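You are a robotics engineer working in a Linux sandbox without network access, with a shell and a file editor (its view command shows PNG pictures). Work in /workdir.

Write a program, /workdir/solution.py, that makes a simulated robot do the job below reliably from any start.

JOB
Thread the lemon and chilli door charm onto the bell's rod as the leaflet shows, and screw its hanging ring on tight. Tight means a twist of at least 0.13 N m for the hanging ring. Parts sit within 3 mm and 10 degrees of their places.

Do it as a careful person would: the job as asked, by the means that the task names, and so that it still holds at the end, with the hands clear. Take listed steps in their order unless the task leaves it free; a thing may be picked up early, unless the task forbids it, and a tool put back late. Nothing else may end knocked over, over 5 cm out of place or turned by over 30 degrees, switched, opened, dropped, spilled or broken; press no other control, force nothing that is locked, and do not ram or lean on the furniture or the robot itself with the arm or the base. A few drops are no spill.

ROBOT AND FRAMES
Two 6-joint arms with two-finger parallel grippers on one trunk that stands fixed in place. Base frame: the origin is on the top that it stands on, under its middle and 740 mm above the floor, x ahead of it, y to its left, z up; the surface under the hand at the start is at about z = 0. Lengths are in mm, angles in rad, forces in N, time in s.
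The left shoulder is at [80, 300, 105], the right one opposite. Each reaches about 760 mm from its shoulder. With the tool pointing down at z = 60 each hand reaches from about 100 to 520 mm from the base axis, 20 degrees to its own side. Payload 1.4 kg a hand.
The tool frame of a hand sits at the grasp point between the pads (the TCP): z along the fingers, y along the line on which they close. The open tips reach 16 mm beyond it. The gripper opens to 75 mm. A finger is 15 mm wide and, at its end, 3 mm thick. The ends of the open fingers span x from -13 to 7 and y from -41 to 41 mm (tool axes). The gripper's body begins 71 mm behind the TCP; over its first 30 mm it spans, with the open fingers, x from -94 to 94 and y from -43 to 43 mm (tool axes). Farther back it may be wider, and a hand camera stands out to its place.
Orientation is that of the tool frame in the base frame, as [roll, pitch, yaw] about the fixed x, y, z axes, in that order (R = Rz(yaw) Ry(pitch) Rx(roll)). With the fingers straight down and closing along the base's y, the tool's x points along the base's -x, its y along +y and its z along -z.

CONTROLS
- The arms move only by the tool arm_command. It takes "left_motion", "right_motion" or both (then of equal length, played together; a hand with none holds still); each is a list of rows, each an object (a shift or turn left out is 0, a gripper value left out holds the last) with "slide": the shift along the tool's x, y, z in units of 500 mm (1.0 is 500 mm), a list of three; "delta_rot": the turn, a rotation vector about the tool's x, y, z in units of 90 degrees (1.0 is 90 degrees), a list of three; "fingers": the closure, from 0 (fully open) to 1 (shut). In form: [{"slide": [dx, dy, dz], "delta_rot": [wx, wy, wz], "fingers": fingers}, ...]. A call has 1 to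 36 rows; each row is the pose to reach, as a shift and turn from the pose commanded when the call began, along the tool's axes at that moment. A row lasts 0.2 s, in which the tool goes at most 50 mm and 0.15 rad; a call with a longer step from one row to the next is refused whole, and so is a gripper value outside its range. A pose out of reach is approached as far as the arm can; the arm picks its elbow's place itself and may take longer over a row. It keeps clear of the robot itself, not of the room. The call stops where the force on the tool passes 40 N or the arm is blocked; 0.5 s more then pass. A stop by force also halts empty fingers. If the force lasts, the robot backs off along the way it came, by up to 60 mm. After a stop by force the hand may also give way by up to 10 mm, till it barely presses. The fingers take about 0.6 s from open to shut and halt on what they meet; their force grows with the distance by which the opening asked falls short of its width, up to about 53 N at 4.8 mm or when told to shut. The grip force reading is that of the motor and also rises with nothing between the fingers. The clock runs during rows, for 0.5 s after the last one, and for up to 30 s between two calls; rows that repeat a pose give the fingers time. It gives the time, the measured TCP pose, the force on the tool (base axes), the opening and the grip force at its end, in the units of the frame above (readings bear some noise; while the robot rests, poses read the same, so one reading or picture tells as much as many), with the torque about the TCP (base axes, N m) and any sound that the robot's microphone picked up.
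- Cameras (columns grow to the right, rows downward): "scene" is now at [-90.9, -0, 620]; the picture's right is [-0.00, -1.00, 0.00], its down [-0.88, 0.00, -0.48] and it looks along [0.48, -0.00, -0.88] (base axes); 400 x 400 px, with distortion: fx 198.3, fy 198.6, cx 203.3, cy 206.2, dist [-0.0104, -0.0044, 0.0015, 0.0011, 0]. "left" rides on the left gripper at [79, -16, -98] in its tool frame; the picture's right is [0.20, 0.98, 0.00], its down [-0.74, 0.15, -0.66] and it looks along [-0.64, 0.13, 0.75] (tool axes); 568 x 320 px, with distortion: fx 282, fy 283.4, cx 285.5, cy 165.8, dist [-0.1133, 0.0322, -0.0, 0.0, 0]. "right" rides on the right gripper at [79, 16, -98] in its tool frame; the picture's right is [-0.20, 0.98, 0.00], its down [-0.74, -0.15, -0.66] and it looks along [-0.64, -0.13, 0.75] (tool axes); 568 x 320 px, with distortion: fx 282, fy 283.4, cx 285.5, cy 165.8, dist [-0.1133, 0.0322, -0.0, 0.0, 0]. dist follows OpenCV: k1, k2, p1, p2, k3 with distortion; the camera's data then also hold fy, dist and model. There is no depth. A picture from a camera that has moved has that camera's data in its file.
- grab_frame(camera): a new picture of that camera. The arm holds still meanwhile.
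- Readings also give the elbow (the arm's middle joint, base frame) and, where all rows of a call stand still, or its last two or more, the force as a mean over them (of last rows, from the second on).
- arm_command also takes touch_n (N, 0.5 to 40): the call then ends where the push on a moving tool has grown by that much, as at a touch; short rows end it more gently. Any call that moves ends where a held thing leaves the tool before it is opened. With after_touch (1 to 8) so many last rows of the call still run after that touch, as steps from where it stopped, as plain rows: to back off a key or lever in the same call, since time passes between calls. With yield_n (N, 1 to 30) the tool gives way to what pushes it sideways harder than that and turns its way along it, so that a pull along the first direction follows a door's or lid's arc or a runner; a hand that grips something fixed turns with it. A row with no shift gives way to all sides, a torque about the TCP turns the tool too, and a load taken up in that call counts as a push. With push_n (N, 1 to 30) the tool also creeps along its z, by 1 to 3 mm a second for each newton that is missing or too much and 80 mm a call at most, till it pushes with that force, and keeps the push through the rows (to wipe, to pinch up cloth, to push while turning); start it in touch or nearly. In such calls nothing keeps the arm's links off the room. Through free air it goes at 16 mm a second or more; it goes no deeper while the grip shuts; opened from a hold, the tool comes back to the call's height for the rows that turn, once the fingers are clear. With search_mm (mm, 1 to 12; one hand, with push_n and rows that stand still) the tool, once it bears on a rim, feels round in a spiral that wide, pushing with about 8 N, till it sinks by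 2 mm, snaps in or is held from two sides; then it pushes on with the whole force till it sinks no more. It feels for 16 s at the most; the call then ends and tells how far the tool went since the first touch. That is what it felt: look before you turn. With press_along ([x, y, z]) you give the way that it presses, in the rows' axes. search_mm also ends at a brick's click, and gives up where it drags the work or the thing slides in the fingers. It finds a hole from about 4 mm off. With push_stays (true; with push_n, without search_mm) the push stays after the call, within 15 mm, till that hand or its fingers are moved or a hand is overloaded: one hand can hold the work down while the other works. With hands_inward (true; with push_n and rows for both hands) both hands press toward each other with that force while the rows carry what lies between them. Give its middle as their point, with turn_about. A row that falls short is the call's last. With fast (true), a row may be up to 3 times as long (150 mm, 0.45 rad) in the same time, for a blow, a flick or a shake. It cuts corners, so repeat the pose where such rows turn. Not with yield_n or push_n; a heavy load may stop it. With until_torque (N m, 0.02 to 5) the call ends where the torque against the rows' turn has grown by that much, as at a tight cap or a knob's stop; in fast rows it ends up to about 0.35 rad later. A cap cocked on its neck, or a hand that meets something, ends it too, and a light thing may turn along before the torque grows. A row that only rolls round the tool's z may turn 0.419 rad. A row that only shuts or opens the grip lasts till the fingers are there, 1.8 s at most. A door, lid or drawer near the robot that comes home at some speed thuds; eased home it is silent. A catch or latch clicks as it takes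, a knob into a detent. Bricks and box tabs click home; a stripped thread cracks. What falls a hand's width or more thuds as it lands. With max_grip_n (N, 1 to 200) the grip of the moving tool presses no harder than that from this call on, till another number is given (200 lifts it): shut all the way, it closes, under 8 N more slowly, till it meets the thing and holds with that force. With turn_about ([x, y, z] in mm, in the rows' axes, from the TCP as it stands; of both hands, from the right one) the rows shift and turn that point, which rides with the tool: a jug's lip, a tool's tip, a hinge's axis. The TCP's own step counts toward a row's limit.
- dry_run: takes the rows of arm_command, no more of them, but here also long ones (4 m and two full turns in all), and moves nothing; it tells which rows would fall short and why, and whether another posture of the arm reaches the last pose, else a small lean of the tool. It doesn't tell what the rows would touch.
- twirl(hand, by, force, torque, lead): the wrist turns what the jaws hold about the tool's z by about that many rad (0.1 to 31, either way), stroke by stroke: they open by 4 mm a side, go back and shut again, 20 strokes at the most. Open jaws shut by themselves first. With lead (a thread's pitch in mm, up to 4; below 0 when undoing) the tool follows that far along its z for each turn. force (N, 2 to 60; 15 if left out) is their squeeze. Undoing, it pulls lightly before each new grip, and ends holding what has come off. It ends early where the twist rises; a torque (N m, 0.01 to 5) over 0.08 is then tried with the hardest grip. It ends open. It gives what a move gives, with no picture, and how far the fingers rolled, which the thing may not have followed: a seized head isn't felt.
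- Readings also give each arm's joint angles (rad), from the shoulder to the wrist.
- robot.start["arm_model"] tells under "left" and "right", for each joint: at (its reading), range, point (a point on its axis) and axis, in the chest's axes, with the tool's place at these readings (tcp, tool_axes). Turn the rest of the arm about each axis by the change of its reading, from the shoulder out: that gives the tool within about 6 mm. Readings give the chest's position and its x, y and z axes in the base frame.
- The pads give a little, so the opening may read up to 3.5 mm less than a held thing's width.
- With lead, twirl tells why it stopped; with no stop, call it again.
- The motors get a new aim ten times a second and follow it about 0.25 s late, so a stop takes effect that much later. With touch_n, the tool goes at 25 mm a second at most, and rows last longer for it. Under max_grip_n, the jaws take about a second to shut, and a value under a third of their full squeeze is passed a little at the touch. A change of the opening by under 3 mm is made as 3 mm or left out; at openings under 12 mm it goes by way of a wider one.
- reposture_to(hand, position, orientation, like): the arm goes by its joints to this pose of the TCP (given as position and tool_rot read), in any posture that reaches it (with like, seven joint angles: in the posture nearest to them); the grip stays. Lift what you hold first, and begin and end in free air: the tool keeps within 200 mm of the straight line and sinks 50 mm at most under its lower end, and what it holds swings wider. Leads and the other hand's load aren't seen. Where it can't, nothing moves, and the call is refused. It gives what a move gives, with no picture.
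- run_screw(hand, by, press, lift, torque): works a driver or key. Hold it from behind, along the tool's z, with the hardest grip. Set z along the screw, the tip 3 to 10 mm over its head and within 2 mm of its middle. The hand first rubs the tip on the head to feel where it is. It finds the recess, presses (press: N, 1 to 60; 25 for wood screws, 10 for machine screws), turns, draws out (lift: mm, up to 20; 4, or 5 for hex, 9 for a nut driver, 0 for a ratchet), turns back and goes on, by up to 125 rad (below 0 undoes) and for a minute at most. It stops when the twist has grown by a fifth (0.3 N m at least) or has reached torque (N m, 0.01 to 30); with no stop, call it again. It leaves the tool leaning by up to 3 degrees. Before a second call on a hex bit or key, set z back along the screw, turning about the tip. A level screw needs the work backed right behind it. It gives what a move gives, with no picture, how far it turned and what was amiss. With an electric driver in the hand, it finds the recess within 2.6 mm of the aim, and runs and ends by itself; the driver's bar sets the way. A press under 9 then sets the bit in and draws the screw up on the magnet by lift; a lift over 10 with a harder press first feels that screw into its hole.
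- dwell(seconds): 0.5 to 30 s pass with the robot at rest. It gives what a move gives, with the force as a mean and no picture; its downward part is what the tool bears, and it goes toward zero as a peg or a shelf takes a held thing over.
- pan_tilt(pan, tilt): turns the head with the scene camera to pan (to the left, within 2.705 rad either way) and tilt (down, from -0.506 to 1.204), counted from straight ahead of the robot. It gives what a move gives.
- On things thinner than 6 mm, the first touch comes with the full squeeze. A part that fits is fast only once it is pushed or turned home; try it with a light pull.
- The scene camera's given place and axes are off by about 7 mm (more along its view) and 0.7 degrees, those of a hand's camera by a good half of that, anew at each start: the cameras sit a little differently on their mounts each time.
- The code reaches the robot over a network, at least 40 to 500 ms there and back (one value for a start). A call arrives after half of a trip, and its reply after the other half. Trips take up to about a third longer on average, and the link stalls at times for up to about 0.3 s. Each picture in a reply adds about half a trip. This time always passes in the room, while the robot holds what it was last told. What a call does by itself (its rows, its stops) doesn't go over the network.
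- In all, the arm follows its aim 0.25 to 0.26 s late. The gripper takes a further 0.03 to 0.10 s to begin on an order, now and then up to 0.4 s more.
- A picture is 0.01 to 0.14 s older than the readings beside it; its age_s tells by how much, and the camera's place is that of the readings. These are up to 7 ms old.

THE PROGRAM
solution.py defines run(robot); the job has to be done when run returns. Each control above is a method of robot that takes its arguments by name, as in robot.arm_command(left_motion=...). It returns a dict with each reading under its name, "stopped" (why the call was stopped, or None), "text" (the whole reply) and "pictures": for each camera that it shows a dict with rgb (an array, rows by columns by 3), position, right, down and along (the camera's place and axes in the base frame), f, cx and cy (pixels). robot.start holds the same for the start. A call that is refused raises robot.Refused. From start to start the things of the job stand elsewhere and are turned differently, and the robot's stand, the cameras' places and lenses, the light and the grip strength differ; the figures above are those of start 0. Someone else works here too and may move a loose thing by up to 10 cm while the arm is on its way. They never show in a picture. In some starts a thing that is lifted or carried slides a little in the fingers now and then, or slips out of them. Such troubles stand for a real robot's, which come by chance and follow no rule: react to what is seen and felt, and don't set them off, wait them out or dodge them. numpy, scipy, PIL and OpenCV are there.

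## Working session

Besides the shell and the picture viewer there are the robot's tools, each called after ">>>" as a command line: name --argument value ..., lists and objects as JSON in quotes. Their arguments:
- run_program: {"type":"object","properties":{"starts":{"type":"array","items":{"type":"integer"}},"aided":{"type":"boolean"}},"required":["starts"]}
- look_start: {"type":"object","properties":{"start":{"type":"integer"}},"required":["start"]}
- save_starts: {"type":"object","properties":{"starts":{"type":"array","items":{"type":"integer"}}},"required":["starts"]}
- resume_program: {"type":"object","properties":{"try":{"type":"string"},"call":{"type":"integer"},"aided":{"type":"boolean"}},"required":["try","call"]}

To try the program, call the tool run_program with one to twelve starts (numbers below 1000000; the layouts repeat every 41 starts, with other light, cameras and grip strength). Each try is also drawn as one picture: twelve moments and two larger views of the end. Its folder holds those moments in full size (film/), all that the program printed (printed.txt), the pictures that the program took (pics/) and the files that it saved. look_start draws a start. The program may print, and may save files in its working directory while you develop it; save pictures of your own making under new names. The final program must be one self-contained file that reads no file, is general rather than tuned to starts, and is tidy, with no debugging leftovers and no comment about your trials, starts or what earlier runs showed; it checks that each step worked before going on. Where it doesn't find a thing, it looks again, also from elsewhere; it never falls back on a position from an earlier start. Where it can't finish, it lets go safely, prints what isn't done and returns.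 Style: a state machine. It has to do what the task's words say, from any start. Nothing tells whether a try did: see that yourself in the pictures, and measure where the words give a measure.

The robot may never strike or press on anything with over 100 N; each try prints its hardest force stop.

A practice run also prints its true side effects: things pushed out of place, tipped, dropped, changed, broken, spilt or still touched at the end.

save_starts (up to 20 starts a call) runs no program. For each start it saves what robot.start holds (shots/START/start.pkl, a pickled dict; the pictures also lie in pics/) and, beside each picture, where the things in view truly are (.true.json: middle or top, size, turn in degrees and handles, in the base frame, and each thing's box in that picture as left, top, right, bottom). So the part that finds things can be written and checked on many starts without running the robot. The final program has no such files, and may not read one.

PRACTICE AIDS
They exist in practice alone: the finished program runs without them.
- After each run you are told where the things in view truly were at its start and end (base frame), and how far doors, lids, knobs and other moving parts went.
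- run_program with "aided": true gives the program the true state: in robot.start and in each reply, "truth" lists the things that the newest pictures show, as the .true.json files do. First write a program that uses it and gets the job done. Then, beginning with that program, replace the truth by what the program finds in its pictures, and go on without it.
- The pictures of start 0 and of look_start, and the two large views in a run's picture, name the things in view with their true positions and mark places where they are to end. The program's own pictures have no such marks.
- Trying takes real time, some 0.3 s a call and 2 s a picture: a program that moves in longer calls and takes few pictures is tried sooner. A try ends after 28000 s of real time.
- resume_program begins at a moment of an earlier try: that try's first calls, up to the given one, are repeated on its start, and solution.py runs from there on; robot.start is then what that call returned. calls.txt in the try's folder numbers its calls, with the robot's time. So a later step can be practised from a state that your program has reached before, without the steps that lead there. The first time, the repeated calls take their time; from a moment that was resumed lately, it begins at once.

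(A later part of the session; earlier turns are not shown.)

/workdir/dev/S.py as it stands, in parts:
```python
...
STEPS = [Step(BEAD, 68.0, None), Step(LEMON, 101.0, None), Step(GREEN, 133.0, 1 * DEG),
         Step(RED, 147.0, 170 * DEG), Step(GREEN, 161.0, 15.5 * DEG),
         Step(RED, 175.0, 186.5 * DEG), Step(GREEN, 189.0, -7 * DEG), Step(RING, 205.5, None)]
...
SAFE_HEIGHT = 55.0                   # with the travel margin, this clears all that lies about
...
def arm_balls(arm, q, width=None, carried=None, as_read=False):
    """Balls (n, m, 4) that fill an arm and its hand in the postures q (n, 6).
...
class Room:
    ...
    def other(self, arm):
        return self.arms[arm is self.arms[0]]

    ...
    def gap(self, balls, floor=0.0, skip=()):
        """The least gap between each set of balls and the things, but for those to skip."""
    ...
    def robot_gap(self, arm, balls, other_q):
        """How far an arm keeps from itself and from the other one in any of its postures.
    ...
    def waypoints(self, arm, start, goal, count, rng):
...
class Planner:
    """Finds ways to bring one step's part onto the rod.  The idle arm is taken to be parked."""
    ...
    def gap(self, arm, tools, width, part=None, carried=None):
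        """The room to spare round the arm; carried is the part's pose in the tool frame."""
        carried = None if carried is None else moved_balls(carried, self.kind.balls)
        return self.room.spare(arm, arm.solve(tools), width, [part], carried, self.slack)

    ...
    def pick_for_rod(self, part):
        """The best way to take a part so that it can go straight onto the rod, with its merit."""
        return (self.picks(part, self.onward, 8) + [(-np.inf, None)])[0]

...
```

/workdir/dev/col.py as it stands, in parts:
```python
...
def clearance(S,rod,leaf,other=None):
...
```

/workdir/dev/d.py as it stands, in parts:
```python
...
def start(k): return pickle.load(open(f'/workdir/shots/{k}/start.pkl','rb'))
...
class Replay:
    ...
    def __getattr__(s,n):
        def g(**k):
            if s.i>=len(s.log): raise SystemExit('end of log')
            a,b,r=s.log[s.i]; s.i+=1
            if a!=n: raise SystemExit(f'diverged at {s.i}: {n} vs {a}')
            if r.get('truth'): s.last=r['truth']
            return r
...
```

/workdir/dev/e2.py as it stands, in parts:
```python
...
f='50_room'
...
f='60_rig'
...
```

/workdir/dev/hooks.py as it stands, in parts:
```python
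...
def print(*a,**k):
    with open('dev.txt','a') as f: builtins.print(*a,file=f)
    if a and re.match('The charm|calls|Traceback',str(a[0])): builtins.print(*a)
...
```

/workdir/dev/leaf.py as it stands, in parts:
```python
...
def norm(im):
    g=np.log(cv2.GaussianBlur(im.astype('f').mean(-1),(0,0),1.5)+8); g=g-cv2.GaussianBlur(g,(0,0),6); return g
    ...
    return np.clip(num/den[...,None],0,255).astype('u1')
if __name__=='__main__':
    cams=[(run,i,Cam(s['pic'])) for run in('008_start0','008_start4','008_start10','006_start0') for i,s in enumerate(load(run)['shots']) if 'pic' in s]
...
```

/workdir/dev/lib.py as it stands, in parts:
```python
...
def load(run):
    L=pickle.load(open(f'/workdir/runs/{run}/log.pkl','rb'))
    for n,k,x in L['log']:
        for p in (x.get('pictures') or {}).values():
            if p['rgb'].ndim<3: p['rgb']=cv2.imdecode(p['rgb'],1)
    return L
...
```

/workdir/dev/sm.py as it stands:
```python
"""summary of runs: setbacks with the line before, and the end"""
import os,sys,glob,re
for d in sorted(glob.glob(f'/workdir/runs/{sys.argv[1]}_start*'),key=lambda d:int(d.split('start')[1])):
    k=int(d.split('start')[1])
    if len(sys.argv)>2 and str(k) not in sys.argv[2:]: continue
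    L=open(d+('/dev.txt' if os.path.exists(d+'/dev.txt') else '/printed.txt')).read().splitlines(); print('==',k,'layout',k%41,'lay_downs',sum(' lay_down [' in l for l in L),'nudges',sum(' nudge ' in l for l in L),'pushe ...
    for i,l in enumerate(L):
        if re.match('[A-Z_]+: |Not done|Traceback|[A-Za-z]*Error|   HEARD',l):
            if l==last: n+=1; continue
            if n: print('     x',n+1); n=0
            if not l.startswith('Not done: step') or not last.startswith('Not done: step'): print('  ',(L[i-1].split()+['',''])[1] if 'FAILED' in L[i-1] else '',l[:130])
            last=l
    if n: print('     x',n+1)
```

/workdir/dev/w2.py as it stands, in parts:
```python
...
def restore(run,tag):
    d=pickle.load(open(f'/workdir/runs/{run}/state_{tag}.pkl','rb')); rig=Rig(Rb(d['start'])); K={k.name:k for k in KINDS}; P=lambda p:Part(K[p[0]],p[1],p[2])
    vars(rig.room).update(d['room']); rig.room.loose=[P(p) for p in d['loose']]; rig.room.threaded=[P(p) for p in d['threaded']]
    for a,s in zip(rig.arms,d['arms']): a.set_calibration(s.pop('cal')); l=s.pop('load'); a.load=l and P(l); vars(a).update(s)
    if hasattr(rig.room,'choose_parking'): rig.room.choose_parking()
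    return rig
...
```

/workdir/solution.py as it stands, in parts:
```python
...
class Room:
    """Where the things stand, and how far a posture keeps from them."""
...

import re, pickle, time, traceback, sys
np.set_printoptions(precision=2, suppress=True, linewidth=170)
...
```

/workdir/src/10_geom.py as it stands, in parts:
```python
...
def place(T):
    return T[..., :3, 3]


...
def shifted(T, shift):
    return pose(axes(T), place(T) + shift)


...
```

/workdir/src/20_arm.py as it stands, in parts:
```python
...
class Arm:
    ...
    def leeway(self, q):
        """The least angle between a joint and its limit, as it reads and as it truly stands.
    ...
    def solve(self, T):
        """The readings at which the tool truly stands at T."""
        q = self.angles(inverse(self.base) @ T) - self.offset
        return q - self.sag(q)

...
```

>>> run_program --starts '[324,331,334,335,336,337,338,339,340,341,342,343]' --aided true

```text
start 324: the program ran to its end; ended at 1416 s after 647 calls; force stops 0; side effects: none; picture: runs/048_start324/film.png
truly, at the start (base frame, mm): coal bead middle [387.0, 91.0, 10.0], turned 177.0 degrees; resin lemon middle [299.0, 128.0, 35.0], turned -94.0 degrees; resin chilli middle [165.0, -212.0, 7.0], turned 103.0 degrees; resin chilli middle [371.0, -209.0, 11.0], turned -95.0 degrees; resin chilli middle [246.0, -228.0, 11.0], turned -73.0 degrees; resin chilli middle [328.0, -209.0, 11.0], turned -86.0 degrees; resin chilli middle [410.0, -211.0, 11.0], turned 94.0 degrees; hanging ring middle [309.0, 267.0, 16.0], turned -4.0 degrees; chilli tray middle [326.0, -210.0, 6.0], turned -90.0 degrees; lemon board middle [305.0, 193.0, 12.0], turned -74.0 degrees; charm leaflet middle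 [591.0, -49.0, 133.0], turned -94.0 degrees; bell rod middle [286.0, -10.0, 114.0], turned -90.0 degrees; threading block middle [286.0, -10.0, 14.0], turned -90.0 degrees
truly, at the end (base frame, mm): resin lemon middle [286.0, -9.0, 101.0], turned -95.0 degrees; resin chilli middle [289.0, -12.0, 161.0], turned -76.0 degrees; resin chilli middle [285.0, -5.0, 147.0], turned 80.0 degrees; resin chilli middle [289.0, -13.0, 133.0], turned -90.0 degrees; resin chilli middle [285.0, -5.0, 175.0], turned 94.0 degrees; resin chilli middle [288.0, -13.0, 189.0], turned -100.0 degrees; hanging ring middle [287.0, -9.0, 217.0], turned -46.0 degrees; chilli tray middle [326.0, -210.0, 6.0], turned -90.0 degrees; lemon board middle [305.0, 193.0, 12.0], turned -74.0 degrees
The charm is threaded and its ring is tight.
calls 647 t 1415.7 real 2111 cpu 77

start 331: the program ran to its end; ended at 1508 s after 380 calls; force stops 0; side effects: none; picture: runs/048_start331/film.png
truly, at the start (base frame, mm): coal bead middle [32.0, 125.0, 18.0], turned 58.0 degrees; resin lemon middle [158.0, 153.0, 35.0], turned 145.0 degrees; resin chilli middle [306.0, -270.0, 7.0], turned -52.0 degrees; resin chilli middle [445.0, -133.0, 11.0], turned -50.0 degrees; resin chilli middle [384.0, -198.0, 11.0], turned 131.0 degrees; resin chilli middle [415.0, -163.0, 11.0], turned -41.0 degrees; resin chilli middle [475.0, -107.0, 11.0], turned 139.0 degrees; hanging ring middle [122.0, 43.0, 16.0], turned -15.0 degrees; chilli tray middle [414.0, -165.0, 6.0], turned -45.0 degrees; charm leaflet middle [508.0, 118.0, 133.0], turned -40.0 degrees; bell rod middle [245.0, -52.0, 114.0], turned -45.0 degrees; threading block middle [245.0, -52.0, 14.0], turned -45.0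 degrees; lemon board middle [110.0, 96.0, 12.0], turned -45.0 degrees
truly, at the end (base frame, mm): coal bead middle [244.0, -52.0, 68.0], turned -11.0 degrees; resin lemon middle [244.0, -52.0, 101.0], turned -167.0 degrees; resin chilli middle [306.0, -270.0, 7.0], turned -52.0 degrees; resin chilli middle [445.0, -133.0, 11.0], turned -50.0 degrees; resin chilli middle [384.0, -198.0, 11.0], turned 131.0 degrees; resin chilli middle [415.0, -163.0, 11.0], turned -41.0 degrees; resin chilli middle [475.0, -107.0, 11.0], turned 139.0 degrees; hanging ring middle [122.0, 43.0, 16.0], turned -15.0 degrees; chilli tray middle [414.0, -165.0, 6.0], turned -45.0 degrees
calls 380 t 1508.1 real 1689 cpu 342

start 334: the program ran to its end; ended at 1538 s after 682 calls; force stops 0; side effects: none; picture: runs/048_start334/film.png
truly, at the start (base frame, mm): coal bead middle [250.0, 366.0, 18.0], turned 94.0 degrees; resin lemon middle [420.0, 298.0, 22.0], turned -55.0 degrees; resin chilli middle [284.0, -213.0, 7.0], turned -10.0 degrees; resin chilli middle [370.0, -109.0, 11.0], turned -95.0 degrees; resin chilli middle [281.0, -111.0, 11.0], turned 86.0 degrees; resin chilli middle [328.0, -109.0, 11.0], turned -86.0 degrees; resin chilli middle [410.0, -111.0, 11.0], turned 94.0 degrees; hanging ring middle [346.0, 198.0, 10.0], turned 110.0 degrees; lemon board middle [296.0, 290.0, 12.0], turned -90.0 degrees; chilli tray middle [326.0, -110.0, 6.0], turned -90.0 degrees; charm leaflet middle [567.0, 119.0, 133.0], turned -88.0 degrees; bell rod middle [286.0, 90.0, 114.0], turned -90.0 degrees; threading block middle [286.0, 90.0, 14.0], turned -90.0 degrees
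truly, at the end (base frame, mm): resin lemon middle [286.0, 91.0, 101.0], turned -89.0 degrees; resin chilli middle [288.0, 87.0, 189.0], turned -101.0 degrees; resin chilli middle [285.0, 94.0, 175.0], turned 95.0 degrees; resin chilli middle [290.0, 88.0, 161.0], turned -76.0 degrees; resin chilli middle [286.0, 95.0, 147.0], turned 80.0 degrees; resin chilli middle [289.0, 87.0, 133.0], turned -91.0 degrees; hanging ring middle [287.0, 91.0, 217.0], turned -67.0 degrees; lemon board middle [296.0, 290.0, 12.0], turned -90.0 degrees; bell rod middle [287.0, 91.0, 114.0], turned -87.0 degrees; chilli tray middle [326.0, -110.0, 6.0], turned -90.0 degrees; threading block middle [286.0, 90.0, 14.0], turned -90.0 degrees
The charm is threaded and its ring is tight.
calls 682 t 1537.5 real 2318 cpu 120

start 335: the program ran to its end; ended at 1722 s after 747 calls; force stops 0; side effects: none; picture: runs/048_start335/film.png
truly, at the start (base frame, mm): coal bead middle [264.0, 326.0, 18.0], turned 103.0 degrees; resin lemon middle [292.0, 421.0, 35.0], turned 61.0 degrees; resin chilli middle [242.0, -58.0, 11.0], turned -84.0 degrees; resin chilli middle [371.0, -59.0, 11.0], turned -95.0 degrees; resin chilli middle [281.0, -61.0, 11.0], turned 86.0 degrees; resin chilli middle [328.0, -59.0, 11.0], turned -86.0 degrees; resin chilli middle [410.0, -61.0, 11.0], turned 94.0 degrees; hanging ring middle [213.0, 300.0, 13.0], turned -50.0 degrees; lemon board middle [296.0, 340.0, 12.0], turned -90.0 degrees; bell rod middle [286.0, 140.0, 114.0], turned -90.0 degrees; threading block middle [286.0, 140.0, 14.0], turned -90.0 degrees; chilli tray middle [326.0, -60.0, 6.0], turned -90.0 degrees; charm leaflet middle [566.0, 79.0, 133.0], turned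 -90.0 degrees
truly, at the end (base frame, mm): resin lemon middle [287.0, 140.0, 101.0], turned 44.0 degrees; resin chilli middle [289.0, 137.0, 161.0], turned -77.0 degrees; resin chilli middle [286.0, 144.0, 147.0], turned 78.0 degrees; resin chilli middle [289.0, 137.0, 133.0], turned -91.0 degrees; resin chilli middle [285.0, 144.0, 175.0], turned 95.0 degrees; resin chilli middle [288.0, 137.0, 189.0], turned -101.0 degrees; hanging ring middle [287.0, 141.0, 217.0], turned -68.0 degrees; lemon board middle [296.0, 340.0, 12.0], turned -90.0 degrees; bell rod middle [287.0, 141.0, 114.0], turned -89.0 degrees; threading block middle [286.0, 140.0, 14.0], turned -90.0 degrees
The charm is threaded and its ring is tight.
calls 747 t 1721.9 real 2485 cpu 106

start 336: the program ran to its end; ended at 1450 s after 648 calls; force stops 0; side effects: none; picture: runs/048_start336/film.png
truly, at the start (base frame, mm): coal bead middle [231.0, 367.0, 10.0], turned -93.0 degrees; resin chilli middle [194.0, -180.0, 11.0], turned -71.0 degrees; resin chilli middle [319.0, -151.0, 11.0], turned -82.0 degrees; resin chilli middle [233.0, -174.0, 11.0], turned 99.0 degrees; resin chilli middle [278.0, -161.0, 11.0], turned -73.0 degrees; resin chilli middle [358.0, -145.0, 11.0], turned 107.0 degrees; hanging ring middle [265.0, 246.0, 16.0], turned -35.0 degrees; lemon board middle [265.0, 242.0, 12.0], turned -98.0 degrees; chilli tray middle [276.0, -163.0, 6.0], turned -77.0 degrees; charm leaflet middle [542.0, 46.0, 133.0], turned -90.0 degrees; bell rod middle [236.0, 40.0, 114.0], turned -90.0 degrees; threading block middle [236.0, 40.0, 14.0], turned -90.0 degrees
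truly, at the end (base frame, mm): coal bead middle [237.0, 39.0, 68.0], turned 98.0 degrees; resin lemon middle [236.0, 40.0, 101.0], turned -135.0 degrees; resin chilli middle [238.0, 36.0, 133.0], turned -92.0 degrees; resin chilli middle [234.0, 43.0, 175.0], turned 93.0 degrees; resin chilli middle [239.0, 37.0, 161.0], turned -77.0 degrees; resin chilli middle [235.0, 43.0, 147.0], turned 78.0 degrees; resin chilli middle [237.0, 35.0, 189.0], turned -101.0 degrees; hanging ring middle [237.0, 40.0, 217.0], turned -62.0 degrees; lemon board middle [265.0, 242.0, 12.0], turned -98.0 degrees; chilli tray middle [276.0, -163.0, 6.0], turned -77.0 degrees
The charm is threaded and its ring is tight.
calls 648 t 1449.8 real 2378 cpu 114

start 337: the program ran to its end; ended at 1479 s after 679 calls; force stops 0; side effects: none; picture: runs/048_start337/film.png
truly, at the start (base frame, mm): coal bead middle [309.0, 218.0, 18.0], turned 63.0 degrees; resin lemon middle [349.0, 298.0, 35.0], turned -137.0 degrees; resin chilli middle [242.0, -158.0, 11.0], turned -84.0 degrees; resin chilli middle [371.0, -159.0, 11.0], turned -95.0 degrees; resin chilli middle [177.0, -135.0, 7.0], turned 72.0 degrees; resin chilli middle [328.0, -159.0, 11.0], turned -86.0 degrees; resin chilli middle [410.0, -161.0, 11.0], turned 94.0 degrees; hanging ring middle [205.0, 186.0, 8.0], turned 6.0 degrees; lemon board middle [292.0, 231.0, 12.0], turned -88.0 degrees; chilli tray middle [326.0, -160.0, 6.0], turned -90.0 degrees; bell rod middle [286.0, 40.0, 114.0], turned -90.0 degrees; threading block middle [286.0, 40.0, 14.0], turned -90.0 degrees; charm leaflet middle [605.0, -66.0, 133.0], turned -89.0 degrees
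truly, at the end (base frame, mm): resin lemon middle [285.0, 39.0, 101.0], turned 125.0 degrees; resin chilli middle [288.0, 36.0, 161.0], turned -78.0 degrees; resin chilli middle [283.0, 42.0, 175.0], turned 92.0 degrees; resin chilli middle [286.0, 35.0, 189.0], turned -104.0 degrees; resin chilli middle [284.0, 43.0, 147.0], turned 77.0 degrees; resin chilli middle [287.0, 35.0, 133.0], turned -93.0 degrees; hanging ring middle [285.0, 39.0, 217.0], turned -44.0 degrees; lemon board middle [292.0, 231.0, 12.0], turned -88.0 degrees; chilli tray middle [327.0, -160.0, 6.0], turned -90.0 degrees
The charm is threaded and its ring is tight.
calls 679 t 1478.8 real 2173 cpu 92

start 338: the program ran to its end; ended at 1373 s after 638 calls; force stops 0; side effects: none; picture: runs/048_start338/film.png
truly, at the start (base frame, mm): coal bead middle [229.0, 249.0, 18.0], turned 174.0 degrees; resin lemon middle [228.0, 185.0, 35.0], turned -57.0 degrees; resin chilli middle [192.0, -208.0, 11.0], turned -84.0 degrees; resin chilli middle [321.0, -209.0, 11.0], turned -95.0 degrees; resin chilli middle [231.0, -211.0, 11.0], turned 86.0 degrees; resin chilli middle [278.0, -209.0, 11.0], turned -86.0 degrees; resin chilli middle [360.0, -211.0, 11.0], turned 94.0 degrees; hanging ring middle [190.0, 96.0, 11.0], turned 129.0 degrees; chilli tray middle [276.0, -210.0, 6.0], turned -90.0 degrees; lemon board middle [246.0, 190.0, 12.0], turned -90.0 degrees; charm leaflet middle [547.0, 90.0, 133.0], turned -93.0 degrees; bell rod middle [236.0, -10.0, 114.0], turned -90.0 degrees; threading block middle [236.0, -10.0, 14.0], turned -90.0 degrees
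truly, at the end (base frame, mm): resin lemon middle [237.0, -11.0, 101.0], turned -127.0 degrees; resin chilli middle [239.0, -14.0, 161.0], turned -77.0 degrees; resin chilli middle [235.0, -7.0, 147.0], turned 79.0 degrees; resin chilli middle [239.0, -14.0, 133.0], turned -89.0 degrees; resin chilli middle [235.0, -7.0, 175.0], turned 94.0 degrees; resin chilli middle [239.0, -15.0, 189.0], turned -102.0 degrees; hanging ring middle [237.0, -11.0, 217.0], turned 47.0 degrees; chilli tray middle [276.0, -210.0, 6.0], turned -90.0 degrees; lemon board middle [246.0, 190.0, 12.0], turned -90.0 degrees
The charm is threaded and its ring is tight.
calls 638 t 1372.5 real 2072 cpu 76

start 339: the program ran to its end; ended at 1493 s after 705 calls; force stops 0; side effects: none; picture: runs/048_start339/film.png
truly, at the start (base frame, mm): coal bead middle [306.0, 294.0, 18.0], turned -174.0 degrees; resin lemon middle [296.0, 373.0, 35.0], turned 40.0 degrees; resin chilli middle [192.0, -108.0, 11.0], turned -84.0 degrees; resin chilli middle [321.0, -109.0, 11.0], turned -95.0 degrees; resin chilli middle [131.0, -166.0, 7.0], turned -74.0 degrees; resin chilli middle [278.0, -109.0, 11.0], turned -86.0 degrees; resin chilli middle [360.0, -111.0, 11.0], turned 94.0 degrees; hanging ring middle [177.0, 198.0, 8.0], turned -90.0 degrees; lemon board middle [249.0, 294.0, 12.0], turned -89.0 degrees; chilli tray middle [276.0, -110.0, 6.0], turned -90.0 degrees; bell rod middle [236.0, 90.0, 114.0], turned -90.0 degrees; threading block middle [236.0, 90.0, 14.0], turned -90.0 degrees; charm leaflet middle [542.0, -4.0, 133.0], turned -86.0 degrees
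truly, at the end (base frame, mm): resin lemon middle [237.0, 90.0, 101.0], turned -10.0 degrees; resin chilli middle [238.0, 85.0, 189.0], turned -101.0 degrees; resin chilli middle [235.0, 94.0, 175.0], turned 94.0 degrees; resin chilli middle [239.0, 87.0, 161.0], turned -78.0 degrees; resin chilli middle [236.0, 94.0, 147.0], turned 78.0 degrees; resin chilli middle [239.0, 86.0, 133.0], turned -94.0 degrees; hanging ring middle [237.0, 90.0, 217.0], turned -58.0 degrees; lemon board middle [249.0, 294.0, 12.0], turned -89.0 degrees; chilli tray middle [272.0, -110.0, 6.0], turned -90.0 degrees; bell rod middle [237.0, 90.0, 114.0], turned -90.0 degrees; threading block middle [236.0, 90.0, 14.0], turned -90.0 degrees
The charm is threaded and its ring is tight.
calls 705 t 1493.0 real 2193 cpu 110

start 340: the program ran to its end; ended at 1625 s after 679 calls; force stops 0; side effects: none; picture: runs/048_start340/film.png
truly, at the start (base frame, mm): coal bead middle [251.0, 171.0, 18.0], turned -126.0 degrees; resin lemon middle [440.0, 227.0, 22.0], turned -94.0 degrees; resin chilli middle [127.0, -188.0, 7.0], turned 133.0 degrees; resin chilli middle [320.0, -191.0, 11.0], turned -92.0 degrees; resin chilli middle [231.0, -199.0, 11.0], turned 89.0 degrees; resin chilli middle [278.0, -193.0, 11.0], turned -83.0 degrees; resin chilli middle [359.0, -191.0, 11.0], turned 97.0 degrees; hanging ring middle [313.0, 103.0, 9.0], turned 144.0 degrees; chilli tray middle [276.0, -195.0, 6.0], turned -87.0 degrees; lemon board middle [241.0, 192.0, 12.0], turned -91.0 degrees; charm leaflet middle [547.0, -64.0, 133.0], turned -90.0 degrees; bell rod middle [236.0, -10.0, 114.0], turned -90.0 degrees; threading block middle [236.0, -10.0, 14.0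], turned -90.0 degrees
truly, at the end (base frame, mm): resin lemon middle [236.0, -10.0, 101.0], turned -42.0 degrees; resin chilli middle [238.0, -14.0, 189.0], turned -101.0 degrees; resin chilli middle [234.0, -7.0, 175.0], turned 97.0 degrees; resin chilli middle [239.0, -14.0, 161.0], turned -76.0 degrees; resin chilli middle [235.0, -6.0, 147.0], turned 81.0 degrees; resin chilli middle [238.0, -14.0, 133.0], turned -88.0 degrees; hanging ring middle [236.0, -11.0, 217.0], turned 26.0 degrees; chilli tray middle [277.0, -195.0, 6.0], turned -87.0 degrees; lemon board middle [241.0, 192.0, 12.0], turned -91.0 degrees
The charm is threaded and its ring is tight.
calls 679 t 1625.1 real 2331 cpu 76

start 341: the program ran to its end; ended at 1318 s after 627 calls; force stops 0; side effects: none; picture: runs/048_start341/film.png
truly, at the start (base frame, mm): coal bead middle [385.0, 175.0, 10.0], turned -152.0 degrees; resin lemon middle [287.0, 266.0, 35.0], turned 99.0 degrees; resin chilli middle [262.0, -248.0, 12.0], turned -111.0 degrees; resin chilli middle [371.0, -209.0, 11.0], turned -95.0 degrees; resin chilli middle [175.0, -247.0, 7.0], turned 108.0 degrees; resin chilli middle [328.0, -209.0, 11.0], turned -86.0 degrees; resin chilli middle [410.0, -211.0, 11.0], turned 94.0 degrees; hanging ring middle [235.0, 142.0, 16.0], turned -103.0 degrees; chilli tray middle [326.0, -210.0, 6.0], turned -90.0 degrees; lemon board middle [292.0, 203.0, 12.0], turned -86.0 degrees; bell rod middle [286.0, -10.0, 114.0], turned -90.0 degrees; charm leaflet middle [575.0, -28.0, 133.0], turned -93.0 degrees; threading block middle [286.0, -10.0, 14.0], turned -90.0 degrees
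truly, at the end (base frame, mm): resin lemon middle [286.0, -10.0, 101.0], turned 39.0 degrees; resin chilli middle [288.0, -14.0, 133.0], turned -94.0 degrees; resin chilli middle [284.0, -7.0, 175.0], turned 92.0 degrees; resin chilli middle [289.0, -14.0, 161.0], turned -79.0 degrees; resin chilli middle [285.0, -7.0, 147.0], turned 77.0 degrees; resin chilli middle [287.0, -15.0, 189.0], turned -103.0 degrees; hanging ring middle [286.0, -11.0, 217.0], turned 53.0 degrees; chilli tray middle [327.0, -210.0, 6.0], turned -90.0 degrees; lemon board middle [292.0, 203.0, 12.0], turned -86.0 degrees
The charm is threaded and its ring is tight.
calls 627 t 1317.5 real 1987 cpu 85

start 342: the program ran to its end; ended at 1393 s after 657 calls; force stops 0; side effects: none; picture: runs/048_start342/film.png
truly, at the start (base frame, mm): coal bead middle [222.0, 335.0, 11.0], turned -179.0 degrees; resin lemon middle [488.0, 296.0, 22.0], turned -65.0 degrees; resin chilli middle [242.0, -158.0, 11.0], turned -84.0 degrees; resin chilli middle [371.0, -159.0, 11.0], turned -95.0 degrees; resin chilli middle [281.0, -161.0, 11.0], turned 86.0 degrees; resin chilli middle [328.0, -159.0, 11.0], turned -86.0 degrees; resin chilli middle [410.0, -161.0, 11.0], turned 94.0 degrees; hanging ring middle [333.0, 325.0, 12.0], turned -11.0 degrees; lemon board middle [299.0, 237.0, 12.0], turned -89.0 degrees; chilli tray middle [326.0, -160.0, 6.0], turned -90.0 degrees; bell rod middle [286.0, 40.0, 114.0], turned -90.0 degrees; threading block middle [286.0, 40.0, 14.0], turned -90.0 degrees; charm leaflet middle [594.0, 68.0, 133.0], turned -85.0 degrees
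truly, at the end (base frame, mm): coal bead middle [287.0, 39.0, 68.0], turned 22.0 degrees; resin lemon middle [287.0, 40.0, 101.0], turned -46.0 degrees; resin chilli middle [288.0, 35.0, 189.0], turned -102.0 degrees; resin chilli middle [286.0, 44.0, 147.0], turned 78.0 degrees; resin chilli middle [290.0, 37.0, 161.0], turned -77.0 degrees; resin chilli middle [285.0, 43.0, 175.0], turned 92.0 degrees; resin chilli middle [289.0, 36.0, 133.0], turned -92.0 degrees; hanging ring middle [287.0, 40.0, 217.0], turned -94.0 degrees; lemon board middle [299.0, 237.0, 12.0], turned -89.0 degrees; chilli tray middle [326.0, -160.0, 6.0], turned -90.0 degrees
The charm is threaded and its ring is tight.
calls 657 t 1392.8 real 2080 cpu 79

start 343: the program ran to its end; ended at 1662 s after 753 calls; force stops 0; side effects: none; picture: runs/048_start343/film.png
truly, at the start (base frame, mm): coal bead middle [239.0, 316.0, 18.0], turned 88.0 degrees; resin lemon middle [414.0, 352.0, 22.0], turned -97.0 degrees; resin chilli middle [192.0, -108.0, 11.0], turned -84.0 degrees; resin chilli middle [321.0, -109.0, 11.0], turned -95.0 degrees; resin chilli middle [231.0, -111.0, 11.0], turned 86.0 degrees; resin chilli middle [278.0, -109.0, 11.0], turned -86.0 degrees; resin chilli middle [360.0, -111.0, 11.0], turned 94.0 degrees; hanging ring middle [149.0, 306.0, 14.0], turned -124.0 degrees; lemon board middle [236.0, 284.0, 12.0], turned -78.0 degrees; chilli tray middle [276.0, -110.0, 6.0], turned -90.0 degrees; bell rod middle [236.0, 90.0, 114.0], turned -90.0 degrees; threading block middle [236.0, 90.0, 14.0], turned -90.0 degrees; charm leaflet middle [536.0, -29.0, 133.0], turned -94.0 degrees
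truly, at the end (base frame, mm): resin lemon middle [236.0, 89.0, 101.0], turned -176.0 degrees; resin chilli middle [238.0, 85.0, 133.0], turned -91.0 degrees; resin chilli middle [235.0, 93.0, 147.0], turned 81.0 degrees; resin chilli middle [237.0, 85.0, 189.0], turned -102.0 degrees; resin chilli middle [234.0, 92.0, 175.0], turned 96.0 degrees; resin chilli middle [239.0, 86.0, 161.0], turned -76.0 degrees; hanging ring middle [236.0, 89.0, 217.0], turned 30.0 degrees; lemon board middle [238.0, 284.0, 12.0], turned -79.0 degrees; bell rod middle [236.0, 89.0, 114.0], turned -89.0 degrees; chilli tray middle [276.0, -110.0, 6.0], turned -90.0 degrees; threading block middle [236.0, 90.0, 14.0], turned -90.0 degrees
The charm is threaded and its ring is tight.
calls 753 t 1661.8 real 2458 cpu 185
```

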